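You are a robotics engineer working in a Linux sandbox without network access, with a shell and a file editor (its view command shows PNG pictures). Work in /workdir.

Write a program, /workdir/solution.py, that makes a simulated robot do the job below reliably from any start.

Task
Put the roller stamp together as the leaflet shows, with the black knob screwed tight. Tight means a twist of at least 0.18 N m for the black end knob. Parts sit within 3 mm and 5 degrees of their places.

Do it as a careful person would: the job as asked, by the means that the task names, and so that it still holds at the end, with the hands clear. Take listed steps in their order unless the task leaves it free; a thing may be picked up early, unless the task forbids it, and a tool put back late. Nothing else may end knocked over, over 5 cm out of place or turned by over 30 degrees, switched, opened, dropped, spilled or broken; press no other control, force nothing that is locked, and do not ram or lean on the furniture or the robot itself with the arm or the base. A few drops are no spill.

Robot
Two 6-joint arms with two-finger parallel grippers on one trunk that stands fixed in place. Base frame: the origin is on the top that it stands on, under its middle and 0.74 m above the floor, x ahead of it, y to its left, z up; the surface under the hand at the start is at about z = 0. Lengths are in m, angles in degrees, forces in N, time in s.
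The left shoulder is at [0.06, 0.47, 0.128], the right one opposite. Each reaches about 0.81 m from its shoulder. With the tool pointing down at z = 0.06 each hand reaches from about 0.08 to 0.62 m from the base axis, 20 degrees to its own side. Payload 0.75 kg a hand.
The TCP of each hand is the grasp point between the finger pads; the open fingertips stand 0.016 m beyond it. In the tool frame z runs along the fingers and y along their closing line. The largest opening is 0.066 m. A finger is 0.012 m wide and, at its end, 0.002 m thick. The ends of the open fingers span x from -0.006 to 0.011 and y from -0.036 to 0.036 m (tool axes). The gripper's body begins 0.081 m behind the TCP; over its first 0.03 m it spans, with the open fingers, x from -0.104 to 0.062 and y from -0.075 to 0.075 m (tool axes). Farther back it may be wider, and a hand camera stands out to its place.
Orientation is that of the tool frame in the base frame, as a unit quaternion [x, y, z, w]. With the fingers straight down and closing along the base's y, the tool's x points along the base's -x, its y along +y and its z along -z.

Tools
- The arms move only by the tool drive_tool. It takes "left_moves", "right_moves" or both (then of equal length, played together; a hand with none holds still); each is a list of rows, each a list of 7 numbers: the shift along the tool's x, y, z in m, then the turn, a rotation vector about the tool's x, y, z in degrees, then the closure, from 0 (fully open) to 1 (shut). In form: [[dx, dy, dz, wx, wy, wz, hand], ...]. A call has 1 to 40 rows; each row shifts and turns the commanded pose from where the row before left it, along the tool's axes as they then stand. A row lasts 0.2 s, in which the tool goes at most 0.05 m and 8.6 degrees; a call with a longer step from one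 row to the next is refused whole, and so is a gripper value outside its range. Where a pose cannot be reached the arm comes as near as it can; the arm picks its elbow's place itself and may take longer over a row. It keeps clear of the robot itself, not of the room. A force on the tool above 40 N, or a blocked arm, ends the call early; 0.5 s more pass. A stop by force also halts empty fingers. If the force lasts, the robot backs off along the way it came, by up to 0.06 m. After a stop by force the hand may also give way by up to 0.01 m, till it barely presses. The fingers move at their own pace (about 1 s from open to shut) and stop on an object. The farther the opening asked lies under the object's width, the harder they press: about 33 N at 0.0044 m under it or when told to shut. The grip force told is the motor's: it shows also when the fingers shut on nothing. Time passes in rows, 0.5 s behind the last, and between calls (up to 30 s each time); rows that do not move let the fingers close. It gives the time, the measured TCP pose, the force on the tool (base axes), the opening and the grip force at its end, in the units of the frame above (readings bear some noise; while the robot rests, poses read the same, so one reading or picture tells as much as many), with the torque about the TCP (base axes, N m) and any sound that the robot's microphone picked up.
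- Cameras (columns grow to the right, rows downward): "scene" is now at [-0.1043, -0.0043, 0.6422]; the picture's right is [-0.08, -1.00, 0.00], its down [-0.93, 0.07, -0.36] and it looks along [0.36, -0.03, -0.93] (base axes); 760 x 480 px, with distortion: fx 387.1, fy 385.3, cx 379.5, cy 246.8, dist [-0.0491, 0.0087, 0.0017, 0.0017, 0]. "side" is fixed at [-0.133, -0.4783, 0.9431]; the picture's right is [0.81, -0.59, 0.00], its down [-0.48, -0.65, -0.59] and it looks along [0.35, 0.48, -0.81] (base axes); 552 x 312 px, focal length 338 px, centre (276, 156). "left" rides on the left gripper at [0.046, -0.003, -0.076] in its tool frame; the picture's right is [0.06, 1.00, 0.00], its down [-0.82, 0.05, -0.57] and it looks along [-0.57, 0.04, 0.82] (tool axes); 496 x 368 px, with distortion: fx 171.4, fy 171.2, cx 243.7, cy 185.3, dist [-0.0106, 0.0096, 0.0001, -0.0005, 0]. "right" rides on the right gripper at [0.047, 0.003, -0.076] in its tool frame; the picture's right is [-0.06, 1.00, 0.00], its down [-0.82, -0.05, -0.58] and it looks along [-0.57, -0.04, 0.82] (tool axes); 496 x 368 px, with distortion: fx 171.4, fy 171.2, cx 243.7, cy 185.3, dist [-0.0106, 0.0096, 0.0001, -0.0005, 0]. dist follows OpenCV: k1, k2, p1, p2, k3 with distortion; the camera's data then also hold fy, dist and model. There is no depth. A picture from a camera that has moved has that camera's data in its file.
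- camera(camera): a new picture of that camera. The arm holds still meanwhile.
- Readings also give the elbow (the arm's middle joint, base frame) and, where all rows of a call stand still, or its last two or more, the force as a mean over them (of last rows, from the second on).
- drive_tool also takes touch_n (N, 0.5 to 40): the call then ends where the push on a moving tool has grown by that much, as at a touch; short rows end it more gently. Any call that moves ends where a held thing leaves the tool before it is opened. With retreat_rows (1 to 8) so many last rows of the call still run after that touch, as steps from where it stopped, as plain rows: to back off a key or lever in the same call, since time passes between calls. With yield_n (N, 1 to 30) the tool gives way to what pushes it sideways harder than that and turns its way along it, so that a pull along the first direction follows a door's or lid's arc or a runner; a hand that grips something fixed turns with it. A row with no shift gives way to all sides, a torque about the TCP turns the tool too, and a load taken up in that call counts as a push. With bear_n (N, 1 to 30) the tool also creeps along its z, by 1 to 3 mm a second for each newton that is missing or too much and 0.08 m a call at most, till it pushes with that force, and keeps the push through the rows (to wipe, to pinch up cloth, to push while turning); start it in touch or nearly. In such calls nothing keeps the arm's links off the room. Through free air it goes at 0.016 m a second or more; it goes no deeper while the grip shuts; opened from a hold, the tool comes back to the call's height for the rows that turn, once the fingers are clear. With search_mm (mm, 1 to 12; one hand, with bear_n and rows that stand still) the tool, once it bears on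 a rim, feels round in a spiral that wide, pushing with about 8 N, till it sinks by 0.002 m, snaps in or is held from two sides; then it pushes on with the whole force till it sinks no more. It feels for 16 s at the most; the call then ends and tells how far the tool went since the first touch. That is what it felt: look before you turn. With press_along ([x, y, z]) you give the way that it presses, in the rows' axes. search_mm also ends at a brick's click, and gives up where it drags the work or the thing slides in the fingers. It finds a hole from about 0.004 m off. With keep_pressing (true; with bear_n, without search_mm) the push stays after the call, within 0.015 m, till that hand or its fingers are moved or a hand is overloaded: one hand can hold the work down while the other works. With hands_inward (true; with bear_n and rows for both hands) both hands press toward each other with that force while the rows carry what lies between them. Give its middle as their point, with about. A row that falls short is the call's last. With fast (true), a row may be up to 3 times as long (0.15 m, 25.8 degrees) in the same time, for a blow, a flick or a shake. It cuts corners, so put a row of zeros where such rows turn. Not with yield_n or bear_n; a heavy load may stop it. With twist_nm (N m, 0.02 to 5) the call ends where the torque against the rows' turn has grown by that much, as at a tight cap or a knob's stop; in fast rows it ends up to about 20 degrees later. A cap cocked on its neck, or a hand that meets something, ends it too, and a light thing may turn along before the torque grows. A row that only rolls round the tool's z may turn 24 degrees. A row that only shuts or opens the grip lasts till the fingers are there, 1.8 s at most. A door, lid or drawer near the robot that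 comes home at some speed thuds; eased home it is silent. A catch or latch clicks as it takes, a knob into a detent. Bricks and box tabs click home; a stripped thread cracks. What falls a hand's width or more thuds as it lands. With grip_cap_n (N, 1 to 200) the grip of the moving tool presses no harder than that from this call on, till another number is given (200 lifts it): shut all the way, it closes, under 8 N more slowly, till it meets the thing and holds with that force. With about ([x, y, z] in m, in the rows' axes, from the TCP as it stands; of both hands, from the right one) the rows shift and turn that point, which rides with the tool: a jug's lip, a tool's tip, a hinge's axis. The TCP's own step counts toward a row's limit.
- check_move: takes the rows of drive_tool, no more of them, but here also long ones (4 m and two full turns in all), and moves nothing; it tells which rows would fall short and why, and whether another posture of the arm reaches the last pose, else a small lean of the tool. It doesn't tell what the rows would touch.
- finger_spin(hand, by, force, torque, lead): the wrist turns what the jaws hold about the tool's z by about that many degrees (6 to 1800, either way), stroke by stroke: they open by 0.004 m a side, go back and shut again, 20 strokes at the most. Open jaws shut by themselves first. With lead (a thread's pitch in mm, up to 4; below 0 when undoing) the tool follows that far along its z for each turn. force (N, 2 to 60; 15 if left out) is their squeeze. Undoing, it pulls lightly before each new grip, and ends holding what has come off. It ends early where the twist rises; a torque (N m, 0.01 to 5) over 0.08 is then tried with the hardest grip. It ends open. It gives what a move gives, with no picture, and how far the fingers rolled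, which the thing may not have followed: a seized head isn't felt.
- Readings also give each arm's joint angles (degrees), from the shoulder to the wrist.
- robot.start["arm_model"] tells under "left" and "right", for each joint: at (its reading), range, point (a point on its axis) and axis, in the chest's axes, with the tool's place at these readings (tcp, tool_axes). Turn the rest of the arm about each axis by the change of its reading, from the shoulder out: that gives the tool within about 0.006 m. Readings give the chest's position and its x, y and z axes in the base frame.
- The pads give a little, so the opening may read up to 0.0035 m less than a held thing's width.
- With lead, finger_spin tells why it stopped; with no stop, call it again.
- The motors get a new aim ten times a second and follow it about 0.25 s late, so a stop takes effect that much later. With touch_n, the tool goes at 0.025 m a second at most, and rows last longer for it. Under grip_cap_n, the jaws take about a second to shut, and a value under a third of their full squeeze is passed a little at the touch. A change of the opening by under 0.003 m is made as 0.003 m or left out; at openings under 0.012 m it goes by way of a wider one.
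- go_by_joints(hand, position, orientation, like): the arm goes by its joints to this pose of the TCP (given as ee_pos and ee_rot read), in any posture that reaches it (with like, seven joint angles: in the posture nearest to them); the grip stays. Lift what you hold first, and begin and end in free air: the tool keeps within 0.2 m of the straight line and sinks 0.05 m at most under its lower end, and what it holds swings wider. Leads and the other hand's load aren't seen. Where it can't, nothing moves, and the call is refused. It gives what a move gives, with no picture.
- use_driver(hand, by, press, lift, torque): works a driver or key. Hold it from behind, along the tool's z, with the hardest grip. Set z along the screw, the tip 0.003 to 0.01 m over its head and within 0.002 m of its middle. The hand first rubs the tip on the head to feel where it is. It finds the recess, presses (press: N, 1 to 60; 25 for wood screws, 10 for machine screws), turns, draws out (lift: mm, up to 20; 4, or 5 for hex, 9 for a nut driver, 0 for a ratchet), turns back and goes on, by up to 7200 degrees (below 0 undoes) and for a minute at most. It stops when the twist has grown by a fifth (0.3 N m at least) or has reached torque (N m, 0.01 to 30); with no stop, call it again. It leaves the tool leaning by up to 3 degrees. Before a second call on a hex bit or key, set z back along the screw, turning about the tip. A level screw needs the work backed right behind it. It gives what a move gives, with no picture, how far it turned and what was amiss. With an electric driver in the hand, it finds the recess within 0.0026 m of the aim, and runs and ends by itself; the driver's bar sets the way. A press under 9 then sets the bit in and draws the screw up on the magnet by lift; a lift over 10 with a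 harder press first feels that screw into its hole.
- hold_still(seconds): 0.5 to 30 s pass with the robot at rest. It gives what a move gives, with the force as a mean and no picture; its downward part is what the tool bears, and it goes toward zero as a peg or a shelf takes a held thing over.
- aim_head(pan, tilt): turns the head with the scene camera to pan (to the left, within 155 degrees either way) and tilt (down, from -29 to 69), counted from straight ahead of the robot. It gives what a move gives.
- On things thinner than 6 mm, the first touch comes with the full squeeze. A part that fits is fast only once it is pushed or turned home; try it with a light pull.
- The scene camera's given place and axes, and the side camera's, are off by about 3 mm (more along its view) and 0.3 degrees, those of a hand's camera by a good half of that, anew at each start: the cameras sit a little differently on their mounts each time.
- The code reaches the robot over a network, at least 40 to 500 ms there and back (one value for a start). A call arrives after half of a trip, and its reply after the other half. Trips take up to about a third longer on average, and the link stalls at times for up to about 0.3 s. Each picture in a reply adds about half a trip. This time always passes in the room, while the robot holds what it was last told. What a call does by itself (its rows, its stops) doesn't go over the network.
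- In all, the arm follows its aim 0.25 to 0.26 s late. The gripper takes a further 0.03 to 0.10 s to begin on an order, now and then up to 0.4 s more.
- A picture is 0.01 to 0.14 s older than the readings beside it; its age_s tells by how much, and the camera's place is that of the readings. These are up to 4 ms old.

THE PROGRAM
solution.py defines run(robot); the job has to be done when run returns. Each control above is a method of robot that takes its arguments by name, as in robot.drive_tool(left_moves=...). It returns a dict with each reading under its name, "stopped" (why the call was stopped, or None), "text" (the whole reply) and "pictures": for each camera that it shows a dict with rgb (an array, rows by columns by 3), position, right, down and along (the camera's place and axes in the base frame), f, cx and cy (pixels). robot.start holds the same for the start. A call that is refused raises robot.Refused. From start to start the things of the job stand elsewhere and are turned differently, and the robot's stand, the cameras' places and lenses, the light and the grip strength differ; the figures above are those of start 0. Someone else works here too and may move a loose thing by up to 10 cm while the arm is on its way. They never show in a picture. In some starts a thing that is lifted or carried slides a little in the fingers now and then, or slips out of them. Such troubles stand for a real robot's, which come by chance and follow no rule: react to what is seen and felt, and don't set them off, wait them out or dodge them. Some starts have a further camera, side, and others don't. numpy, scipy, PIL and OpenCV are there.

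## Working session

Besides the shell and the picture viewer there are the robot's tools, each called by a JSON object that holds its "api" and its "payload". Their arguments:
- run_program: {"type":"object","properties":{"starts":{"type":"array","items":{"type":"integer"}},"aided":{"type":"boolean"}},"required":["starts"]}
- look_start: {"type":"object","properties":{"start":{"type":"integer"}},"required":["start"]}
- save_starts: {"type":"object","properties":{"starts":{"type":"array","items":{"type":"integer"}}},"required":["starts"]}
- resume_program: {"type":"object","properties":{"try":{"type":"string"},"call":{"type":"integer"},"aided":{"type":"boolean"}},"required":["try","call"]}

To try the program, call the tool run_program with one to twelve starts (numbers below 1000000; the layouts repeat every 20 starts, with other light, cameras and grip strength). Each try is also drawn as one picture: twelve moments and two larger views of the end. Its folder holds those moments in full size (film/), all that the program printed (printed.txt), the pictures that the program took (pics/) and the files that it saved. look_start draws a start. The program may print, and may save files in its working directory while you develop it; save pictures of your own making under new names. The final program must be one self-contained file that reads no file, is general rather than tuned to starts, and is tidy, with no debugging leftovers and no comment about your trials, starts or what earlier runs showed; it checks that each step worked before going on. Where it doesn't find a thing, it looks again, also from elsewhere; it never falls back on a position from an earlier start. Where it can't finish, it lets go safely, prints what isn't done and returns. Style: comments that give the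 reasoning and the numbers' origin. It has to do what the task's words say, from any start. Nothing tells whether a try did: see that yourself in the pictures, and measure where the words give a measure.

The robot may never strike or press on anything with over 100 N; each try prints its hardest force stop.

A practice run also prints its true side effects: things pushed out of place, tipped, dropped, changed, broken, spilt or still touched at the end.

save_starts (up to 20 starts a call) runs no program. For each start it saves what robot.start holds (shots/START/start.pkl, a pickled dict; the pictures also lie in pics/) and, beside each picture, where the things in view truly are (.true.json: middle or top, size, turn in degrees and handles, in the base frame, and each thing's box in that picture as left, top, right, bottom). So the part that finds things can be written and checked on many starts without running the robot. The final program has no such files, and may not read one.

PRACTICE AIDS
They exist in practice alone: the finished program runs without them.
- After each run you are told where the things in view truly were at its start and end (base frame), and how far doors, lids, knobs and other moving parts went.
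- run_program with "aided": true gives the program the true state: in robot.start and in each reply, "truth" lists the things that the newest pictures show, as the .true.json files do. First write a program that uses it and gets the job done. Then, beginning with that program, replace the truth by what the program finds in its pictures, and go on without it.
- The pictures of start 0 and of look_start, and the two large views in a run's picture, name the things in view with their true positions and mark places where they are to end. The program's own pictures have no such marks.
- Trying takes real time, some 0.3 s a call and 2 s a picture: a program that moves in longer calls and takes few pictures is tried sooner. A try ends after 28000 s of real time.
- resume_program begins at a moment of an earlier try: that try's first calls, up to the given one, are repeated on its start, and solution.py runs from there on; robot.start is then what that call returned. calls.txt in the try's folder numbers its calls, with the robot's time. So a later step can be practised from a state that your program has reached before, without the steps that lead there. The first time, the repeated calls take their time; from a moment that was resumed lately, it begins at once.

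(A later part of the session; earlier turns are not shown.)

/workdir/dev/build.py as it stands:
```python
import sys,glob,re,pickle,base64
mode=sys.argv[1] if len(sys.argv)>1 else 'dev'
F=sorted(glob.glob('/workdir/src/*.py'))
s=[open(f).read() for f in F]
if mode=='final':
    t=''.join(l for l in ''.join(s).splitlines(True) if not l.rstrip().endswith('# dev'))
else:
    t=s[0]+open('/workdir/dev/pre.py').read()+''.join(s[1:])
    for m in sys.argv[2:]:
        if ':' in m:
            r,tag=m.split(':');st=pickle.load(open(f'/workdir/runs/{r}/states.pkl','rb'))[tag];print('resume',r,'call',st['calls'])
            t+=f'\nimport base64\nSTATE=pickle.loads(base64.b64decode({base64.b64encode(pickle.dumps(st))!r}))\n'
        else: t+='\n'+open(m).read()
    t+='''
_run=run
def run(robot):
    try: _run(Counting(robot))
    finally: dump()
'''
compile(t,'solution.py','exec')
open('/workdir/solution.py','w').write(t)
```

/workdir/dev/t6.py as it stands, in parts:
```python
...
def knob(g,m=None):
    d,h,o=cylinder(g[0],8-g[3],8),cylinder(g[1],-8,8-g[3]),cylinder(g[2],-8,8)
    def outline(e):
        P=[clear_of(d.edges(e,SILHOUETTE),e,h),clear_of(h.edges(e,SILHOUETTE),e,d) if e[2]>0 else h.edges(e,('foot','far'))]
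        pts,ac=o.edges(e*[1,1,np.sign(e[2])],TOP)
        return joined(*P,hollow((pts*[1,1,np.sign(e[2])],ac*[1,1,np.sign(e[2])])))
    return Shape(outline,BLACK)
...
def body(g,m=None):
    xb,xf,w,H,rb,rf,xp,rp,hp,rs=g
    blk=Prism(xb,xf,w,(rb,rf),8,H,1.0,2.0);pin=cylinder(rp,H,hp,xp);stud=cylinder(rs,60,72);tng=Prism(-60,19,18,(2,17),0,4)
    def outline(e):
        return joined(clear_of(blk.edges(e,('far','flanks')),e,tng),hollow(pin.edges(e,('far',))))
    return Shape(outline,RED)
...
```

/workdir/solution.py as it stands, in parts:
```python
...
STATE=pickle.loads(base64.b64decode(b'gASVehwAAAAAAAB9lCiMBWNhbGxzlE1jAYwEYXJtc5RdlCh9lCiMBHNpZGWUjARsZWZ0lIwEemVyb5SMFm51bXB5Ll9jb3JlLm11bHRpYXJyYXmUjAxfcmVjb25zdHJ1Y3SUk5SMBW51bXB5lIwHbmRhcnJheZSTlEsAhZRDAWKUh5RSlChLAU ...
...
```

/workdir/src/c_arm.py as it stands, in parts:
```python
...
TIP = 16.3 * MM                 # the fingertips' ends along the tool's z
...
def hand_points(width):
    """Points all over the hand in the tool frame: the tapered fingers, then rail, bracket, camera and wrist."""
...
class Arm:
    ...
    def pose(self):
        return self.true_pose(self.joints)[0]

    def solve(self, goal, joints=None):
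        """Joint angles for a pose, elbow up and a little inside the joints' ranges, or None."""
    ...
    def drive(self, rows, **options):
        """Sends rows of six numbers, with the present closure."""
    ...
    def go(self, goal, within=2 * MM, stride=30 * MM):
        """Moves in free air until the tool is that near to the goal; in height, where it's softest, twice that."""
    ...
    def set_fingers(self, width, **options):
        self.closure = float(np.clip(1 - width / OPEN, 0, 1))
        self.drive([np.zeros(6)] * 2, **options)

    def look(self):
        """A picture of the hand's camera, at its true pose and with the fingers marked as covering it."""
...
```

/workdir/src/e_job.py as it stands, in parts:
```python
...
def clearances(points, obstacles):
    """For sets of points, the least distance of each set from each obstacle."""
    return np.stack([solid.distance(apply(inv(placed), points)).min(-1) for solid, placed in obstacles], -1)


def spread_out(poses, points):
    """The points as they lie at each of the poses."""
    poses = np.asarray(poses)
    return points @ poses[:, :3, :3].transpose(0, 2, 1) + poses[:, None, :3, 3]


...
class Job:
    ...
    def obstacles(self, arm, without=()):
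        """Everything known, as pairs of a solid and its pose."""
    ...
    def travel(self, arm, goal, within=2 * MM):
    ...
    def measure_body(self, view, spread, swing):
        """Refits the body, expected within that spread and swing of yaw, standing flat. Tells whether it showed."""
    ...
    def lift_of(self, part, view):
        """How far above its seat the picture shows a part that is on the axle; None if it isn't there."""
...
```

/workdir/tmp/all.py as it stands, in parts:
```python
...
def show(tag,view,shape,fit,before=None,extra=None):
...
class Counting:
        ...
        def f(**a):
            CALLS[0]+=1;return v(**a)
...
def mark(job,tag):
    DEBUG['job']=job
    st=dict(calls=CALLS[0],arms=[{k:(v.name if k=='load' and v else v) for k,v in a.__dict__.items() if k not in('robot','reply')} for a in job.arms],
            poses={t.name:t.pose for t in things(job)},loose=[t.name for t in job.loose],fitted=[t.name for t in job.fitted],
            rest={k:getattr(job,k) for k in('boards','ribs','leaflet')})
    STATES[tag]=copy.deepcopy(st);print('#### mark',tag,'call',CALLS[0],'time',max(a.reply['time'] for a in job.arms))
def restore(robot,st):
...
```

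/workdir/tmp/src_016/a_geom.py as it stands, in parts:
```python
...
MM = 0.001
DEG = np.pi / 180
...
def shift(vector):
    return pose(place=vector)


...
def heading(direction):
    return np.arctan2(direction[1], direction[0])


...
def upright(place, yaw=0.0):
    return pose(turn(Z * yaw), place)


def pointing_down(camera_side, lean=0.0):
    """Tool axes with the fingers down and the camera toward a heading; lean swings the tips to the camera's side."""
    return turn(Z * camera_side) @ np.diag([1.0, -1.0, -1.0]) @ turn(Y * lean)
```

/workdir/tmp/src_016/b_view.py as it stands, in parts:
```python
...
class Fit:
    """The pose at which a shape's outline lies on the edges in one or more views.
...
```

View /workdir/tmp/a.png

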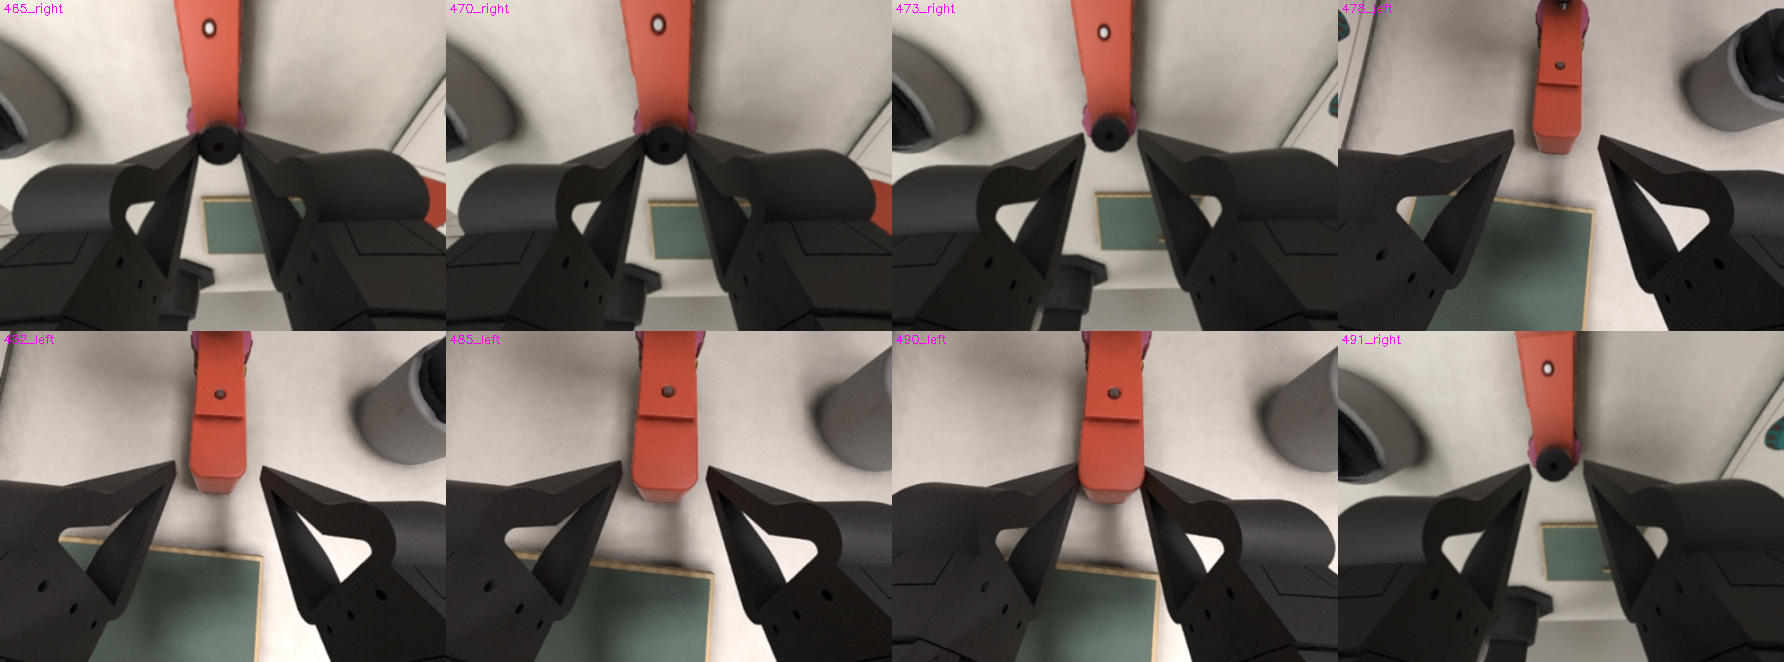

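View /workdir/runs/019_start1/film.png

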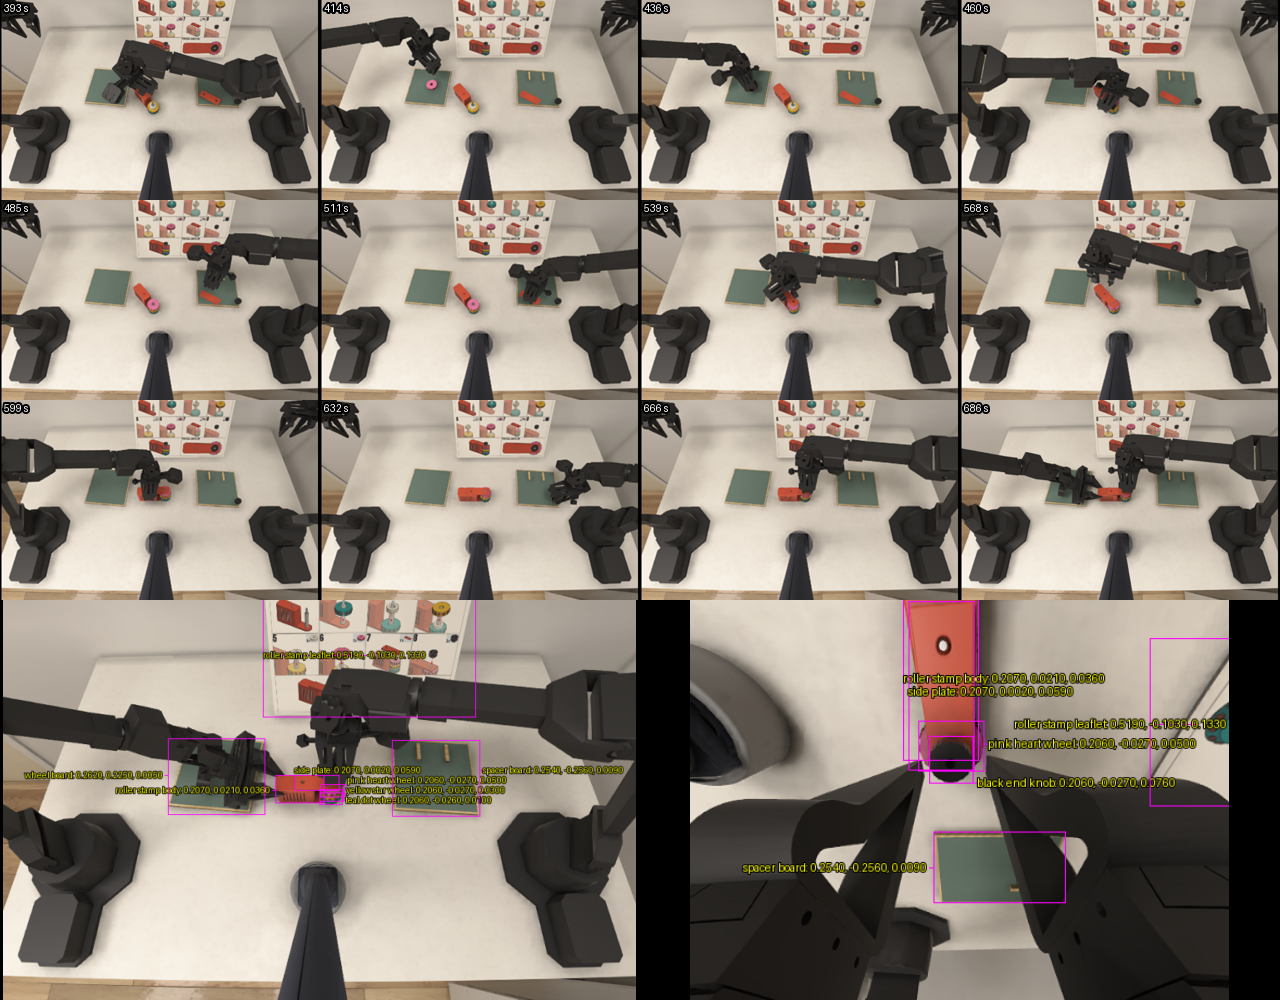

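```bash
cd /workdir && cat > dev/r8.py <<'E'
KEEP=True
def tr():
    k=DEBUG['truth']['black end knob'][0];b=DEBUG['truth']['roller stamp body'][0]
    print('      true knob',k['centre'],k['tilt'],k['yaw'],'body',b['centre'],b['yaw'],b['tilt'])
def run(robot):
    job=restore(robot,STATE);arm=job.right;knob=job.knob
    job.measure_body(arm.look(),8*MM,2*DEG)
    def over(side,lift): return job.body.pose@knob.seat@pose(pointing_down(side),Z*(lift-3.5*MM+TIP))
    arm.set_fingers(knob.width+10*MM)
    for s in range(-180,180,30):
        q=arm.solve(over(s*DEG,0));print(s,None if q is None else round(q[5]/DEG),clearances(spread_out([over(s*DEG,0)],hand_points(0.036)),job.obstacles(arm,[job.body]))[0]/MM)
    s0=-75*DEG
    job.travel(arm,over(s0,16*MM));v=arm.look();lift=job.lift_of(knob,v);print('lift',lift)
    arm.go(over(s0,6*MM),0.7*MM,5*MM);v=arm.look();lift=job.lift_of(knob,v);print('lift',lift);tr()
    def state(t): 
        r=arm.reply;print(t,r['stopped'],'t',r['time'],'J7 %.1f'%(arm.joints[5]/DEG),'w',r['right_gripper_width'],r['right_gripper_force'],'F',r['right_ft_force'],'M',r['right_torque'],'LF',r['left_ft_force'],'pos',arm.pose[:3,3]/MM,[k for k in r if 'sound' in k or 'hear' in k])
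    for i in range(5):
        arm.set_fingers(0);state('closed')
        j=arm.joints[5]
        arm.drive([[0,0,0,0,0,10]]*9,twist_nm=0.15);state('turned')
        arm.set_fingers(knob.width+10*MM);state('open')
        back=(j-arm.joints[5])/DEG
        arm.drive([[0,0,0,0,0,back/4]]*4);state('back')
        v=arm.look();print('lift',job.lift_of(knob,v));tr()
    mark(job,'five')
E
python dev/build.py dev dev/r8.py "019_start1:end"
```

```text
resume 019_start1 call 438
```

{"api": "resume_program", "payload": {"try": "019_start1", "call": 438, "aided": true}}

```text
start 1: the program ran to its end; ended at 741 s after 32 calls; force stops 0; side effects: rs body is still touched; picture: runs/020_start1/film.png
truly, at the start (base frame, m): roller stamp body middle [0.187, 0.054, 0.036], turned -142.0 degrees; teal dot wheel middle [0.203, 0.326, 0.014], turned -66.0 degrees; white spacer middle [0.274, -0.16, 0.01], turned 66.0 degrees; yellow star wheel middle [0.337, 0.296, 0.015], turned 105.0 degrees; white spacer middle [0.297, -0.254, 0.013], turned -113.0 degrees; pink heart wheel middle [0.217, 0.189, 0.015], turned -140.0 degrees; side plate middle [0.201, -0.217, 0.012], turned 59.0 degrees; black end knob middle [0.181, -0.332, 0.017], turned -66.0 degrees; spacer board middle [0.254, -0.256, 0.009], turned -94.0 degrees; roller stamp leaflet middle [0.519, -0.103, 0.133], turned -90.0 degrees; wheel board middle [0.262, 0.225, 0.005], turned -95.0 degrees
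truly, at the end (base frame, m): roller stamp body middle [0.207, 0.023, 0.036], turned -91.0 degrees; teal dot wheel middle [0.206, -0.025, 0.01], turned -55.0 degrees; yellow star wheel middle [0.206, -0.025, 0.03], turned 54.0 degrees; pink heart wheel middle [0.206, -0.025, 0.05], turned 33.0 degrees; side plate middle [0.207, 0.003, 0.059], turned 89.0 degrees; black end knob middle [0.206, -0.025, 0.075], turned 106.0 degrees; wheel board middle [0.262, 0.225, 0.005], turned -95.0 degrees; spacer board middle [0.254, -0.256, 0.009], turned -94.0 degrees; roller stamp leaflet middle [0.519, -0.103, 0.133], turned -90.0 degrees
2  0.12 -0.06  0.  ]
lift None
      true knob [0.207, -0.025, 0.075] 0 15.0 body [0.207, 0.023, 0.036] -91.0 0
closed None t 714.8 J7 56.7 w 0.024 23.7 F [1.4, 3.1, 4.3] M [-0.14, 0.07, 0.03] LF [1.5, -0.1, 0.7] pos [211.13 -24.48  84.86] []
turned None t 718.2 J7 145.9 w 0.024 24.0 F [-1.3, -5.0, 0.6] M [0.07, 0.03, 0.2] LF [0.5, -1.5, 0.5] pos [210.24 -25.58  84.95] []
open None t 719.7 J7 146.3 w 0.0359 0.0 F [-0.4, -1.3, 1.3] M [-0.02, 0.03, 0.03] LF [0.3, 0.1, -0.2] pos [210.62 -24.01  85.02] []
back None t 721.4 J7 57.8 w 0.0359 0.1 F [1.0, 1.9, 0.8] M [-0.12, -0.03, -0.04] LF [0.3, -0.7, 0.0] pos [210.54 -24.58  84.77] []
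  [5] seated knob score 0.05 n 80 at [209.74 -21.72  71.55] tilt 0.0 | err [ 2.74  3.28 -3.45] true tilt 0 | moved [ 0.14  0.11  1.47 -0.01 -0.02 -0.  ]
lift None
      true knob [0.207, -0.025, 0.075] 0 -75.0 body [0.207, 0.023, 0.036] -91.0 0
closed None t 723.4 J7 57.3 w 0.0248 23.9 F [-1.0, -1.3, 0.7] M [0.09, 0.05, -0.15] LF [0.5, 0.4, 0.2] pos [210.41 -24.49  84.67] []
turned None t 727.7 J7 146.4 w 0.0248 24.2 F [-1.5, -6.0, -0.4] M [0.13, 0.04, 0.15] LF [0.5, -0.2, -0.1] pos [209.63 -24.95  84.54] []
open None t 729.1 J7 146.8 w 0.0359 0.0 F [0.5, 2.2, 1.3] M [-0.11, 0.02, 0.08] LF [1.0, -0.2, -0.5] pos [209.94 -24.03  84.43] []
back None t 730.9 J7 58.2 w 0.0359 0.1 F [-1.7, -3.5, -1.0] M [0.08, -0.07, -0.08] LF [0.9, -0.2, -0.1] pos [209.83 -24.76  84.36] []
  [6] seated knob score 0.06 n 82 at [209.75 -21.89  71.05] tilt 0.1 | err [ 3.75  3.11 -3.95] true tilt 0 | moved [ 0.14 -0.05  0.96  0.05  0.08 -0.  ]
lift None
      true knob [0.206, -0.025, 0.075] 0 -164.0 body [0.207, 0.023, 0.036] -91.0 0
closed None t 733.1 J7 57.8 w 0.024 23.7 F [0.6, 1.2, 2.3] M [-0.11, 0.07, -0.1] LF [-0.1, 0.4, -0.4] pos [210.03 -24.57  84.34] []
turned None t 736.9 J7 147.2 w 0.024 23.8 F [-0.2, -1.7, 0.2] M [0.12, 0.19, 0.07] LF [-0.4, 0.0, 0.1] pos [209.41 -24.85  84.26] []
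open None t 738.3 J7 147.3 w 0.0359 0.0 F [1.5, 2.7, 0.8] M [-0.06, 0.04, 0.01] LF [1.4, 0.0, 0.0] pos [209.81 -23.86  84.05] []
back None t 740.0 J7 58.7 w 0.0359 0.0 F [0.0, -0.7, 0.0] M [0.03, -0.1, -0.08] LF [0.0, 0.7, 0.0] pos [209.5  -24.36  83.96] []
  [7] seated knob score 0.07 n 81 at [209.82 -21.59  71.6 ] tilt 0.1 | err [ 3.82  3.41 -3.4 ] true tilt 0 | moved [ 0.21  0.24  1.51 -0.05  0.05  0.  ]
lift None
      true knob [0.206, -0.025, 0.075] 0 106.0 body [0.207, 0.023, 0.036] -91.0 0
#### mark five call 470 time 740.0
#### mark end call 470 time 740.0
```

```bash
cd /workdir && cut -c1-230 runs/020_start1/printed.txt
```

```text
  [0] body body score 0.00 n 17 at [209.64 -21.84   0.  ] tilt 0.0 | err [3.46 4.15 0.  ] true tilt 0 yaw err 0.4 | moved [-0.    0.   -0.09  0.    0.03 -0.  ] | [8.  8.  1.  0.2 0.2 2. ]
-180 161 [ 66.58  69.78 341.48 236.63 186.42 163.99 149.   182.44 221.92  77.09  97.91  57.71  86.78]
-150 131 [ 66.58  74.12 341.04 259.29 179.28 155.64 139.47 185.49 222.69  66.54 100.15  60.02  89.82]
-120 101 [ 66.58  85.09 339.1  284.46 157.08 151.84 133.76 188.15 232.44  61.49  85.77  44.99  73.65]
-90 71 [ 66.58  82.97 326.02 284.24 161.09 153.28 132.33 196.19 245.59  63.4   86.59  45.85  74.76]
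-60 41 [ 66.58  90.16 326.21 297.78 156.72 154.6  131.82 197.65 245.72  63.41  78.79  45.14  73.39]
-30 11 [ 66.58  68.82 300.03 299.24 177.93 161.94 136.62 196.72 251.23  62.07  60.07  20.07  40.9 ]
0 -19 [ 66.58  69.78 278.39 299.75 186.42 166.75 143.49 205.97 257.56  65.54  63.66  23.64  44.34]
30 -49 [ 66.58  68.86 279.05 293.43 185.6  159.03 135.25 211.36 257.25  62.28  60.28  20.28  40.56]
60 -79 [ 66.58  22.15 293.6  284.46 195.53 153.58 131.48 200.47 252.32  63.35  79.45  44.99  73.65]
90 -109 [ 66.59  26.62 326.02 284.24 197.76 152.86 132.62 195.79 245.59  63.38  86.59  45.85  74.76]
120 -139 [ 66.58  33.6  326.21 251.83 195.8  152.36 134.5  197.81 245.72  61.52  85.92  45.14  73.39]
150 -169 [ 66.58  68.82 335.32 237.39 185.95 157.92 141.25 197.36 235.95  66.69  99.99  59.89  90.09]
  [1] seated knob score 0.06 n 86 at [209.74 -21.8   70.68] tilt 0.1 | err [ 3.74  4.2  -5.32] true tilt 0 | moved [0.13 0.03 0.59 0.1  0.06 0.  ]
lift None
  [2] seated knob score 0.05 n 86 at [209.76 -21.77  71.37] tilt 0.1 | err [ 3.76  4.23 -4.63] true tilt 0 | moved [ 0.16  0.07  1.29 -0.08  0.07  0.01]
lift None
      true knob [0.206, -0.026, 0.076] 0 -165.0 body [0.207, 0.022, 0.036] -91.0 0
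closed None t 697.7 J7 55.9 w 0.024 24.0 F [0.3, 0.1, 5.5] M [-0.21, 0.02, 0.08] LF [1.4, -1.7, -0.1] pos [210.55 -25.18  88.07] []
turned None t 700.4 J7 145.6 w 0.024 23.4 F [0.9, 0.5, 6.6] M [-0.21, 0.12, 0.14] LF [0.7, -1.5, 1.2] pos [210.23 -25.36  87.76] []
open None t 702.0 J7 146.2 w 0.0359 0.0 F [-1.0, -1.2, 1.7] M [-0.05, 0.09, 0.1] LF [1.7, -1.8, 0.5] pos [211.03 -23.8   87.05] []
back None t 703.6 J7 56.7 w 0.0359 0.0 F [-1.3, -4.5, 0.5] M [0.08, -0.02, -0.06] LF [1.0, -2.0, 0.0] pos [211.03 -23.98  86.33] []
  [3] seated knob score 0.05 n 81 at [209.76 -21.78  70.97] tilt 0.0 | err [ 2.76  4.22 -5.03] true tilt 0 | moved [ 0.15  0.06  0.88 -0.03  0.04  0.01]
lift None
      true knob [0.207, -0.026, 0.076] 0 105.0 body [0.207, 0.022, 0.036] -91.0 0
closed None t 705.6 J7 56.3 w 0.0251 23.6 F [1.0, 0.8, 2.5] M [-0.1, 0.09, -0.07] LF [1.4, -1.0, 1.4] pos [210.94 -24.6   86.35] []
turned None t 709.6 J7 145.5 w 0.0251 23.4 F [-1.0, -3.8, 3.5] M [-0.17, 0.19, 0.14] LF [0.1, 0.3, 0.5] pos [210.53 -25.67  85.97] []
open None t 711.1 J7 145.6 w 0.0359 0.3 F [1.1, 1.6, 1.7] M [-0.1, 0.02, 0.11] LF [0.6, -0.8, 0.6] pos [211.01 -23.61  85.93] []
back None t 712.8 J7 57.3 w 0.0359 0.0 F [0.7, -0.9, 1.2] M [0.08, -0.05, -0.14] LF [1.2, -0.1, -0.8] pos [210.93 -23.8   85.63] []
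  [4] seated knob score 0.06 n 83 at [209.7  -21.66  70.11] tilt 0.2 | err [ 2.7   3.34 -4.89] true tilt 0 | moved [ 0.09  0.18  0.02  0.12 -0.06  0.  ]
lift None
      true knob [0.207, -0.025, 0.075] 0 15.0 body [0.207, 0.023, 0.036] -91.0 0
closed None t 714.8 J7 56.7 w 0.024 23.7 F [1.4, 3.1, 4.3] M [-0.14, 0.07, 0.03] LF [1.5, -0.1, 0.7] pos [211.13 -24.48  84.86] []
turned None t 718.2 J7 145.9 w 0.024 24.0 F [-1.3, -5.0, 0.6] M [0.07, 0.03, 0.2] LF [0.5, -1.5, 0.5] pos [210.24 -25.58  84.95] []
open None t 719.7 J7 146.3 w 0.0359 0.0 F [-0.4, -1.3, 1.3] M [-0.02, 0.03, 0.03] LF [0.3, 0.1, -0.2] pos [210.62 -24.01  85.02] []
back None t 721.4 J7 57.8 w 0.0359 0.1 F [1.0, 1.9, 0.8] M [-0.12, -0.03, -0.04] LF [0.3, -0.7, 0.0] pos [210.54 -24.58  84.77] []
  [5] seated knob score 0.05 n 80 at [209.74 -21.72  71.55] tilt 0.0 | err [ 2.74  3.28 -3.45] true tilt 0 | moved [ 0.14  0.11  1.47 -0.01 -0.02 -0.  ]
lift None
      true knob [0.207, -0.025, 0.075] 0 -75.0 body [0.207, 0.023, 0.036] -91.0 0
closed None t 723.4 J7 57.3 w 0.0248 23.9 F [-1.0, -1.3, 0.7] M [0.09, 0.05, -0.15] LF [0.5, 0.4, 0.2] pos [210.41 -24.49  84.67] []
turned None t 727.7 J7 146.4 w 0.0248 24.2 F [-1.5, -6.0, -0.4] M [0.13, 0.04, 0.15] LF [0.5, -0.2, -0.1] pos [209.63 -24.95  84.54] []
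open None t 729.1 J7 146.8 w 0.0359 0.0 F [0.5, 2.2, 1.3] M [-0.11, 0.02, 0.08] LF [1.0, -0.2, -0.5] pos [209.94 -24.03  84.43] []
back None t 730.9 J7 58.2 w 0.0359 0.1 F [-1.7, -3.5, -1.0] M [0.08, -0.07, -0.08] LF [0.9, -0.2, -0.1] pos [209.83 -24.76  84.36] []
  [6] seated knob score 0.06 n 82 at [209.75 -21.89  71.05] tilt 0.1 | err [ 3.75  3.11 -3.95] true tilt 0 | moved [ 0.14 -0.05  0.96  0.05  0.08 -0.  ]
lift None
      true knob [0.206, -0.025, 0.075] 0 -164.0 body [0.207, 0.023, 0.036] -91.0 0
closed None t 733.1 J7 57.8 w 0.024 23.7 F [0.6, 1.2, 2.3] M [-0.11, 0.07, -0.1] LF [-0.1, 0.4, -0.4] pos [210.03 -24.57  84.34] []
turned None t 736.9 J7 147.2 w 0.024 23.8 F [-0.2, -1.7, 0.2] M [0.12, 0.19, 0.07] LF [-0.4, 0.0, 0.1] pos [209.41 -24.85  84.26] []
open None t 738.3 J7 147.3 w 0.0359 0.0 F [1.5, 2.7, 0.8] M [-0.06, 0.04, 0.01] LF [1.4, 0.0, 0.0] pos [209.81 -23.86  84.05] []
back None t 740.0 J7 58.7 w 0.0359 0.0 F [0.0, -0.7, 0.0] M [0.03, -0.1, -0.08] LF [0.0, 0.7, 0.0] pos [209.5  -24.36  83.96] []
  [7] seated knob score 0.07 n 81 at [209.82 -21.59  71.6 ] tilt 0.1 | err [ 3.82  3.41 -3.4 ] true tilt 0 | moved [ 0.21  0.24  1.51 -0.05  0.05  0.  ]
lift None
      true knob [0.206, -0.025, 0.075] 0 106.0 body [0.207, 0.023, 0.036] -91.0 0
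#### mark five call 470 time 740.0
#### mark end call 470 time 740.0
```

```bash
cd /workdir && cat > dev/r8.py <<'E'
KEEP=True
def tr():
    k=DEBUG['truth']['black end knob'][0];b=DEBUG['truth']['roller stamp body'][0]
    print('      true knob',k['centre'],k['tilt'],k['yaw'],'body',b['centre'],b['yaw'],b['tilt'])
def run(robot):
    job=restore(robot,STATE);arm=job.right;knob=job.knob
    knob.pose=job.body.pose@knob.seat@shift(Z*5*MM)
    def see(sp,re):
        v=arm.look();f=Fit([v],knob,knob.pose,[sp,sp,1*MM,1*DEG,1*DEG,1e-3],re);show('knob',v,knob,f,knob.pose);knob.pose=upright(f.pose[:3,3],heading(job.body.pose[:3,0]));tr()
    def over(side): return knob.pose@pose(pointing_down(side),Z*(-3.5*MM+TIP))
    s0=-62*DEG
    see(5*MM,(12,8,5,3,2,1.5))
    def state(t): 
        r=arm.reply;print(t,r['stopped'],'t',r['time'],'J7 %.1f'%(arm.joints[5]/DEG),'w',r['right_gripper_width'],'F',r['right_ft_force'],'M',r['right_torque'],'pos',arm.pose[:3,3]/MM,[ (k,r[k]) for k in r if 'sound' in k or 'hear' in k])
    for i in range(20):
        arm.go(over(s0),1*MM)
        if i%3==0: see(1.5*MM,(5,3,2,1.5))
        mark(job,'stroke %d'%i)
        arm.set_fingers(0)
        j=arm.joints[5]
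        st=arm.drive([[0,0,0,0,0,12]]*10,twist_nm=0.15);state('turned')
        turned=arm.joints[5]-j
        arm.command[5]+=turned
        knob.pose=shift(-Z*MM*turned/(2*np.pi))@knob.pose
        if st: 
            print(arm.reply['text']);break
        arm.set_fingers(knob.width+10*MM)
    arm.look();tr();mark(job,'stopped')
E
python dev/build.py dev dev/r8.py "020_start1:end"
```

```text
resume 020_start1 call 470
```

{"api": "resume_program", "payload": {"try": "020_start1", "call": 470, "aided": true}}

```text
start 1: the program ran to its end; ended at 947 s after 93 calls; force stops 0; side effects: rs body is still touched; rs nut is still touched; picture: runs/021_start1/film.png
truly, at the start (base frame, m): roller stamp body middle [0.187, 0.054, 0.036], turned -142.0 degrees; teal dot wheel middle [0.203, 0.326, 0.014], turned -66.0 degrees; white spacer middle [0.274, -0.16, 0.01], turned 66.0 degrees; yellow star wheel middle [0.337, 0.296, 0.015], turned 105.0 degrees; white spacer middle [0.297, -0.254, 0.013], turned -113.0 degrees; pink heart wheel middle [0.217, 0.189, 0.015], turned -140.0 degrees; side plate middle [0.201, -0.217, 0.012], turned 59.0 degrees; black end knob middle [0.181, -0.332, 0.017], turned -66.0 degrees; spacer board middle [0.254, -0.256, 0.009], turned -94.0 degrees; roller stamp leaflet middle [0.519, -0.103, 0.133], turned -90.0 degrees; wheel board middle [0.262, 0.225, 0.005], turned -95.0 degrees
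truly, at the end (base frame, m): roller stamp body middle [0.206, 0.022, 0.036], turned -91.0 degrees; teal dot wheel middle [0.204, -0.026, 0.01], turned -56.0 degrees; yellow star wheel middle [0.205, -0.026, 0.03], turned 53.0 degrees; pink heart wheel middle [0.204, -0.026, 0.05], turned 33.0 degrees; side plate middle [0.205, 0.003, 0.059], turned 89.0 degrees; black end knob middle [0.204, -0.026, 0.07], turned -172.0 degrees; wheel board middle [0.262, 0.225, 0.005], turned -95.0 degrees; spacer board middle [0.254, -0.256, 0.009], turned -94.0 degrees; roller stamp leaflet middle [0.519, -0.103, 0.133], turned -90.0 degrees
 n 86 at [207.65 -24.94  71.64] tilt 0.1 | err [ 2.65  0.06 -0.36] true tilt 0 | moved [-0.54  0.01  0.03 -0.02  0.07 -0.  ]
      true knob [0.205, -0.025, 0.072] 0 114.0 body [0.206, 0.023, 0.036] -91.0 0
#### mark stroke 9 call 527 time 868.6
turned None t 873.5 J7 162.4 w 0.0248 F [-1.9, -5.0, -0.8] M [0.09, -0.04, 0.13] pos [210.3  -24.78  86.32] []
#### mark stroke 10 call 533 time 882.1
turned None t 887.7 J7 162.0 w 0.024 F [2.0, 9.1, 0.8] M [-0.07, -0.03, 0.15] pos [205.21 -23.41  82.62] []
#### mark stroke 11 call 541 time 898.4
turned None t 904.4 J7 161.9 w 0.0246 F [1.3, 6.0, -0.3] M [-0.08, -0.01, 0.17] pos [207.4  -25.8   84.87] []
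  [5] knob knob score 0.39 n 86 at [207.26 -25.34  70.62] tilt 0.1 | err [ 3.26  0.66 -0.38] true tilt 0 | moved [-0.39 -0.4  -0.02 -0.01  0.13 -0.  ]
      true knob [0.204, -0.026, 0.071] 0 116.0 body [0.206, 0.022, 0.036] -91.0 0
#### mark stroke 12 call 547 time 911.8
turned None t 917.5 J7 161.6 w 0.0248 F [0.3, 3.5, 1.9] M [-0.05, 0.2, 0.14] pos [207.48 -24.81  82.01] []
#### mark stroke 13 call 552 time 924.9
turned None t 930.6 J7 162.1 w 0.024 F [1.7, 4.3, 0.0] M [0.09, 0.12, 0.09] pos [204.52 -25.05  81.31] []
#### mark stroke 14 call 560 time 941.1
turned stopped in row 6 (right hand): the torque grew by the amount asked; the commanded pose is now the measured one t 945.9 J7 98.8 w 0.024 F [1.1, 3.8, 1.3] M [-0.21, 0.08, -0.33] pos [208.6  -25.58  84.16] []
time: 945.9
left_ee_pos: [0.2199, 0.0874, 0.0542]
left_ee_rot: [0.682, -0.616, 0.272, 0.287]
left_ft_force: [-0.5, -0.6, 0.6]
left_torque: [0.12, -0.02, 0.13]
left_gripper_width: 0.037
left_gripper_force: 23.4
left_joint angles: [56.7, 5.9, 0.0, 133.8, 94.2, 22.6, 66.7]
left_elbow: [0.11, 0.3951, 0.42]
right_ee_pos: [0.2018, -0.0231, 0.0861]
right_ee_rot: [0.234, 0.972, 0.012, -0.007]
right_ft_force: [1.1, 3.8, 1.3]
right_torque: [-0.21, 0.08, -0.33]
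right_gripper_width: 0.024
right_gripper_force: 23.9
right_joint angles: [72.0, 24.5, 0.0, 83.2, 1.0, 71.1, 98.8]
right_elbow: [0.1151, -0.3001, 0.376]
right joints allow a turn about the tool's z of: [70.0, -270.0]
chest position: [0.0, 0.0001, 0.1281]
chest axes: [[1.0, 0.0, 0.0], [0.0, 1.0, 0.0], [0.0, 0.0, 1.0]]
head pan, tilt: [0.0, 66.0]
stopped in row 6 (right hand): the torque grew by the amount asked; the commanded pose is now the measured one
      true knob [0.204, -0.026, 0.07] 0 -172.0 body [0.206, 0.022, 0.036] -91.0 0
#### mark stopped call 563 time 945.9
#### mark end call 563 time 945.9
```

```bash
cd /workdir && cut -c1-230 runs/021_start1/printed.txt | head -60
```

```text
  [0] knob knob score 0.43 n 86 at [208.99 -24.78  74.87] tilt 0.2 | err [ 2.99  0.22 -0.13] true tilt 0 | moved [-0.61 -2.95 -0.22  0.09  0.21 -0.  ]
      true knob [0.206, -0.025, 0.075] 0 106.0 body [0.207, 0.023, 0.036] -91.0 0
  [1] knob knob score 0.41 n 86 at [208.95 -24.91  74.71] tilt 0.2 | err [ 2.95  0.09 -0.29] true tilt 0 | moved [-0.04 -0.13 -0.16 -0.09  0.16 -0.  ]
      true knob [0.206, -0.025, 0.075] 0 106.0 body [0.207, 0.023, 0.036] -91.0 0
#### mark stroke 0 call 474 time 743.6
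turned None t 750.1 J7 161.5 w 0.0243 F [0.9, 3.8, 0.3] M [-0.12, -0.08, 0.14] pos [211.1  -24.04  89.81] []
#### mark stroke 1 call 480 time 758.6
turned None t 762.9 J7 162.2 w 0.024 F [2.3, 2.2, 2.5] M [-0.09, 0.22, 0.1] pos [208.72 -23.52  87.46] []
#### mark stroke 2 call 488 time 773.5
turned None t 779.5 J7 161.4 w 0.0248 F [0.8, -2.1, 1.3] M [-0.25, 0.21, 0.17] pos [209.51 -25.34  88.27] []
  [2] knob knob score 0.41 n 86 at [209.16 -24.85  73.77] tilt 0.1 | err [ 3.16  0.15 -0.23] true tilt 0 | moved [ 0.21  0.06  0.05 -0.04  0.12 -0.  ]
      true knob [0.206, -0.025, 0.074] 0 108.0 body [0.207, 0.023, 0.036] -91.0 0
#### mark stroke 3 call 494 time 787.0
turned None t 793.4 J7 162.1 w 0.0243 F [-1.4, -3.0, -0.3] M [0.06, 0.15, 0.16] pos [209.72 -24.39  87.84] []
#### mark stroke 4 call 499 time 800.8
turned None t 806.7 J7 161.5 w 0.024 F [-1.4, -3.6, 0.4] M [0.2, -0.08, 0.12] pos [208.81 -24.51  85.83] []
#### mark stroke 5 call 505 time 815.1
turned None t 821.1 J7 161.8 w 0.0248 F [2.3, 3.7, 0.2] M [0.11, -0.06, 0.1] pos [208.41 -25.19  85.35] []
  [3] knob knob score 0.40 n 86 at [208.19 -24.95  72.6 ] tilt 0.1 | err [ 3.19  1.05 -0.4 ] true tilt 0 | moved [-0.97 -0.1  -0.18 -0.03  0.07  0.  ]
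      true knob [0.205, -0.026, 0.073] 0 110.0 body [0.206, 0.022, 0.036] -91.0 0
#### mark stroke 6 call 510 time 827.6
turned None t 833.6 J7 162.5 w 0.0248 F [-2.1, -7.6, 0.5] M [0.04, 0.1, 0.14] pos [210.5  -25.29  86.65] []
#### mark stroke 7 call 515 time 841.0
turned None t 847.1 J7 161.8 w 0.024 F [1.4, 3.3, -0.2] M [0.04, 0.15, 0.1] pos [204.43 -23.34  84.68] []
#### mark stroke 8 call 520 time 854.5
turned None t 860.2 J7 161.7 w 0.0246 F [-1.1, -7.5, 0.1] M [-0.02, 0.13, 0.15] pos [208.09 -25.31  84.04] []
  [4] knob knob score 0.38 n 86 at [207.65 -24.94  71.64] tilt 0.1 | err [ 2.65  0.06 -0.36] true tilt 0 | moved [-0.54  0.01  0.03 -0.02  0.07 -0.  ]
      true knob [0.205, -0.025, 0.072] 0 114.0 body [0.206, 0.023, 0.036] -91.0 0
#### mark stroke 9 call 527 time 868.6
turned None t 873.5 J7 162.4 w 0.0248 F [-1.9, -5.0, -0.8] M [0.09, -0.04, 0.13] pos [210.3  -24.78  86.32] []
#### mark stroke 10 call 533 time 882.1
turned None t 887.7 J7 162.0 w 0.024 F [2.0, 9.1, 0.8] M [-0.07, -0.03, 0.15] pos [205.21 -23.41  82.62] []
#### mark stroke 11 call 541 time 898.4
turned None t 904.4 J7 161.9 w 0.0246 F [1.3, 6.0, -0.3] M [-0.08, -0.01, 0.17] pos [207.4  -25.8   84.87] []
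  [5] knob knob score 0.39 n 86 at [207.26 -25.34  70.62] tilt 0.1 | err [ 3.26  0.66 -0.38] true tilt 0 | moved [-0.39 -0.4  -0.02 -0.01  0.13 -0.  ]
      true knob [0.204, -0.026, 0.071] 0 116.0 body [0.206, 0.022, 0.036] -91.0 0
#### mark stroke 12 call 547 time 911.8
turned None t 917.5 J7 161.6 w 0.0248 F [0.3, 3.5, 1.9] M [-0.05, 0.2, 0.14] pos [207.48 -24.81  82.01] []
#### mark stroke 13 call 552 time 924.9
turned None t 930.6 J7 162.1 w 0.024 F [1.7, 4.3, 0.0] M [0.09, 0.12, 0.09] pos [204.52 -25.05  81.31] []
#### mark stroke 14 call 560 time 941.1
turned stopped in row 6 (right hand): the torque grew by the amount asked; the commanded pose is now the measured one t 945.9 J7 98.8 w 0.024 F [1.1, 3.8, 1.3] M [-0.21, 0.08, -0.33] pos [208.6  -25.58  84.16] []
time: 945.9
left_ee_pos: [0.2199, 0.0874, 0.0542]
left_ee_rot: [0.682, -0.616, 0.272, 0.287]
left_ft_force: [-0.5, -0.6, 0.6]
left_torque: [0.12, -0.02, 0.13]
left_gripper_width: 0.037
left_gripper_force: 23.4
left_joint angles: [56.7, 5.9, 0.0, 133.8, 94.2, 22.6, 66.7]
left_elbow: [0.11, 0.3951, 0.42]
right_ee_pos: [0.2018, -0.0231, 0.0861]
right_ee_rot: [0.234, 0.972, 0.012, -0.007]
right_ft_force: [1.1, 3.8, 1.3]
right_torque: [-0.21, 0.08, -0.33]
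right_gripper_width: 0.024
right_gripper_force: 23.9
right_joint angles: [72.0, 24.5, 0.0, 83.2, 1.0, 71.1, 98.8]
right_elbow: [0.1151, -0.3001, 0.376]
right joints allow a turn about the tool's z of: [70.0, -270.0]
```

```bash
cd /workdir && cat > dev/r8.py <<'E'
KEEP=True
def run(robot):
    job=restore(robot,STATE);arm=job.right;knob=job.knob
    def state(t):
        r=arm.reply;M=r['right_torque'];ms=[robot.hold_still(seconds=0.5)['right_torque'][2] for _ in range(2)]
        arm.look();k=DEBUG['truth']['black end knob'][0];b=DEBUG['truth']['roller stamp body'][0]
        print(t,r['stopped'],'J7 %.1f'%(arm.joints[5]/DEG),'w',r['right_gripper_width'],'M',M[2],ms,'LM',r['left_torque'][2],'knob',k['yaw'],k['centre'][2],'body',b['yaw'],[(k,r[k]) for k in r if not k.startswith(('left','right','chest','head','text','truth','pict','time','stopped'))])
    arm.set_fingers(knob.width+10*MM);state('open')
    arm.drive([[0,0,0,0,0,-15]]*3);arm.drive([[0,0,0,0,0,3]]);state('back')
    arm.set_fingers(0);state('closed')
    for i in range(24):
        arm.drive([[0,0,0,0,0,1.5],np.zeros(6),np.zeros(6)]);state(i*1.5+1.5)
    print(arm.reply['text'])
    for i in range(4):
        arm.drive([[0,0,0,0,0,2]]*5+[np.zeros(6),np.zeros(6)]);state('ten more')
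E
python dev/build.py dev dev/r8.py "021_start1:end"
```

```text
resume 021_start1 call 563
```

{"api": "resume_program", "payload": {"try": "021_start1", "call": 563, "aided": true}}

```text
start 1: the program ran to its end; ended at 1096 s after 125 calls; force stops 0; side effects: rs body is still touched; rs nut is still touched; picture: runs/022_start1/film.png
truly, at the start (base frame, m): roller stamp body middle [0.187, 0.054, 0.036], turned -142.0 degrees; teal dot wheel middle [0.203, 0.326, 0.014], turned -66.0 degrees; white spacer middle [0.274, -0.16, 0.01], turned 66.0 degrees; yellow star wheel middle [0.337, 0.296, 0.015], turned 105.0 degrees; white spacer middle [0.297, -0.254, 0.013], turned -113.0 degrees; pink heart wheel middle [0.217, 0.189, 0.015], turned -140.0 degrees; side plate middle [0.201, -0.217, 0.012], turned 59.0 degrees; black end knob middle [0.181, -0.332, 0.017], turned -66.0 degrees; spacer board middle [0.254, -0.256, 0.009], turned -94.0 degrees; roller stamp leaflet middle [0.519, -0.103, 0.133], turned -90.0 degrees; wheel board middle [0.262, 0.225, 0.005], turned -95.0 degrees
truly, at the end (base frame, m): roller stamp body middle [0.204, 0.02, 0.037], turned -92.0 degrees; teal dot wheel middle [0.202, -0.028, 0.01], turned -56.0 degrees; yellow star wheel middle [0.203, -0.028, 0.03], turned 53.0 degrees; pink heart wheel middle [0.203, -0.028, 0.05], turned 32.0 degrees; side plate middle [0.204, 0.0, 0.06], turned 88.0 degrees; black end knob middle [0.203, -0.029, 0.07], turned 169.0 degrees; wheel board middle [0.262, 0.225, 0.005], turned -95.0 degrees; spacer board middle [0.254, -0.256, 0.009], turned -94.0 degrees; roller stamp leaflet middle [0.519, -0.103, 0.133], turned -90.0 degrees
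8.0 0.07 body -92.0 []
16.5 None J7 71.4 w 0.024 M 0.43 [0.28, 0.26] LM -0.23 knob -179.0 0.07 body -92.0 []
18.0 None J7 73.0 w 0.024 M 0.45 [0.31, 0.26] LM -0.2 knob 179.0 0.07 body -92.0 []
19.5 None J7 74.7 w 0.024 M 0.42 [0.29, 0.21] LM -0.23 knob 178.0 0.07 body -92.0 []
21.0 None J7 76.2 w 0.024 M 0.41 [0.26, 0.25] LM -0.24 knob 177.0 0.07 body -92.0 []
22.5 None J7 77.6 w 0.024 M 0.45 [0.32, 0.28] LM -0.22 knob 176.0 0.07 body -92.0 []
24.0 None J7 79.1 w 0.024 M 0.48 [0.38, 0.26] LM -0.25 knob 175.0 0.07 body -92.0 []
25.5 None J7 80.8 w 0.024 M 0.48 [0.34, 0.31] LM -0.25 knob 174.0 0.07 body -92.0 []
27.0 None J7 82.0 w 0.024 M 0.47 [0.32, 0.26] LM -0.23 knob 173.0 0.07 body -92.0 []
28.5 None J7 83.7 w 0.0243 M 0.42 [0.31, 0.26] LM -0.25 knob 173.0 0.07 body -92.0 []
30.0 None J7 85.3 w 0.0243 M 0.41 [0.33, 0.22] LM -0.23 knob 172.0 0.07 body -92.0 []
31.5 None J7 86.6 w 0.0243 M 0.47 [0.35, 0.25] LM -0.25 knob 171.0 0.07 body -92.0 []
33.0 None J7 88.3 w 0.0243 M 0.43 [0.32, 0.25] LM -0.23 knob 171.0 0.07 body -92.0 []
34.5 None J7 89.4 w 0.0246 M 0.39 [0.29, 0.28] LM -0.19 knob 170.0 0.07 body -92.0 []
36.0 None J7 91.1 w 0.0246 M 0.35 [0.26, 0.28] LM -0.21 knob 170.0 0.07 body -92.0 []
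time: 1070.8
left_ee_pos: [0.2192, 0.0874, 0.0541]
left_ee_rot: [0.679, -0.618, 0.273, 0.287]
left_ft_force: [0.6, -0.1, -0.2]
left_mean force: [0.3, -1.05, -0.35]
left_torque: [-0.05, -0.03, -0.21]
left_gripper_width: 0.037
left_gripper_force: 23.9
left_joint angles: [56.7, 5.9, 0.0, 133.9, 94.4, 22.7, 66.2]
left_elbow: [0.11, 0.395, 0.42]
right_ee_pos: [0.198, -0.0226, 0.0859]
right_ee_rot: [0.163, 0.986, 0.012, -0.006]
right_ft_force: [-2.7, -6.4, -0.7]
right_mean force: [-2.56, -7.02, -0.04]
right_torque: [0.27, -0.01, 0.35]
right_gripper_width: 0.0246
right_gripper_force: 24.3
right_joint angles: [72.5, 24.3, 0.0, 83.4, 1.0, 71.0, 90.9]
right_elbow: [0.1141, -0.3011, 0.3771]
right joints allow a turn about the tool's z of: [80.0, -260.0]
chest position: [0.0, 0.0001, 0.1281]
chest axes: [[1.0, 0.0, 0.0], [0.0, 1.0, 0.0], [0.0, 0.0, 1.0]]
head pan, tilt: [0.0, 66.0]
ten more None J7 101.2 w 0.0243 M 0.19 [0.19, 0.18] LM -0.08 knob 170.0 0.07 body -92.0 []
ten more None J7 110.9 w 0.0235 M 0.28 [0.26, 0.21] LM -0.03 knob 170.0 0.07 body -92.0 []
ten more None J7 121.3 w 0.023 M 0.32 [0.27, 0.25] LM -0.05 knob 169.0 0.071 body -92.0 []
ten more None J7 131.6 w 0.0203 M 0.14 [0.12, 0.14] LM 0.06 knob 169.0 0.07 body -92.0 []
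#### mark end call 688 time 1092.7
```

```bash
cd /workdir && cut -c1-200 runs/022_start1/printed.txt | head -28
```

```text
open None J7 97.7 w 0.0359 M -0.09 [-0.09, -0.11] LM 0.08 knob -172.0 0.07 body -91.0 []
back None J7 55.6 w 0.0359 M 0.05 [0.07, 0.06] LM 0.05 knob -172.0 0.07 body -91.0 []
closed None J7 55.6 w 0.0243 M 0.0 [0.0, -0.03] LM 0.09 knob -172.0 0.07 body -91.0 []
1.5 None J7 57.1 w 0.024 M 0.03 [0.01, 0.01] LM 0.08 knob -172.0 0.07 body -91.0 []
3.0 None J7 58.1 w 0.024 M 0.17 [0.12, 0.12] LM 0.03 knob -172.0 0.07 body -91.0 []
4.5 None J7 59.9 w 0.024 M 0.18 [0.19, 0.14] LM 0.04 knob -172.0 0.07 body -91.0 []
6.0 None J7 61.1 w 0.024 M 0.31 [0.24, 0.26] LM -0.1 knob -172.0 0.07 body -91.0 []
7.5 None J7 62.6 w 0.024 M 0.3 [0.21, 0.19] LM -0.1 knob -173.0 0.07 body -91.0 []
9.0 None J7 64.3 w 0.024 M 0.36 [0.24, 0.17] LM -0.07 knob -174.0 0.07 body -92.0 []
10.5 None J7 65.5 w 0.024 M 0.37 [0.26, 0.21] LM -0.2 knob -175.0 0.07 body -92.0 []
12.0 None J7 67.3 w 0.024 M 0.39 [0.25, 0.22] LM -0.13 knob -176.0 0.07 body -92.0 []
13.5 None J7 68.7 w 0.024 M 0.36 [0.3, 0.23] LM -0.13 knob -177.0 0.07 body -92.0 []
15.0 None J7 70.1 w 0.024 M 0.38 [0.26, 0.21] LM -0.19 knob -178.0 0.07 body -92.0 []
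16.5 None J7 71.4 w 0.024 M 0.43 [0.28, 0.26] LM -0.23 knob -179.0 0.07 body -92.0 []
18.0 None J7 73.0 w 0.024 M 0.45 [0.31, 0.26] LM -0.2 knob 179.0 0.07 body -92.0 []
19.5 None J7 74.7 w 0.024 M 0.42 [0.29, 0.21] LM -0.23 knob 178.0 0.07 body -92.0 []
21.0 None J7 76.2 w 0.024 M 0.41 [0.26, 0.25] LM -0.24 knob 177.0 0.07 body -92.0 []
22.5 None J7 77.6 w 0.024 M 0.45 [0.32, 0.28] LM -0.22 knob 176.0 0.07 body -92.0 []
24.0 None J7 79.1 w 0.024 M 0.48 [0.38, 0.26] LM -0.25 knob 175.0 0.07 body -92.0 []
25.5 None J7 80.8 w 0.024 M 0.48 [0.34, 0.31] LM -0.25 knob 174.0 0.07 body -92.0 []
27.0 None J7 82.0 w 0.024 M 0.47 [0.32, 0.26] LM -0.23 knob 173.0 0.07 body -92.0 []
28.5 None J7 83.7 w 0.0243 M 0.42 [0.31, 0.26] LM -0.25 knob 173.0 0.07 body -92.0 []
30.0 None J7 85.3 w 0.0243 M 0.41 [0.33, 0.22] LM -0.23 knob 172.0 0.07 body -92.0 []
31.5 None J7 86.6 w 0.0243 M 0.47 [0.35, 0.25] LM -0.25 knob 171.0 0.07 body -92.0 []
33.0 None J7 88.3 w 0.0243 M 0.43 [0.32, 0.25] LM -0.23 knob 171.0 0.07 body -92.0 []
34.5 None J7 89.4 w 0.0246 M 0.39 [0.29, 0.28] LM -0.19 knob 170.0 0.07 body -92.0 []
36.0 None J7 91.1 w 0.0246 M 0.35 [0.26, 0.28] LM -0.21 knob 170.0 0.07 body -92.0 []
time: 1070.8
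```

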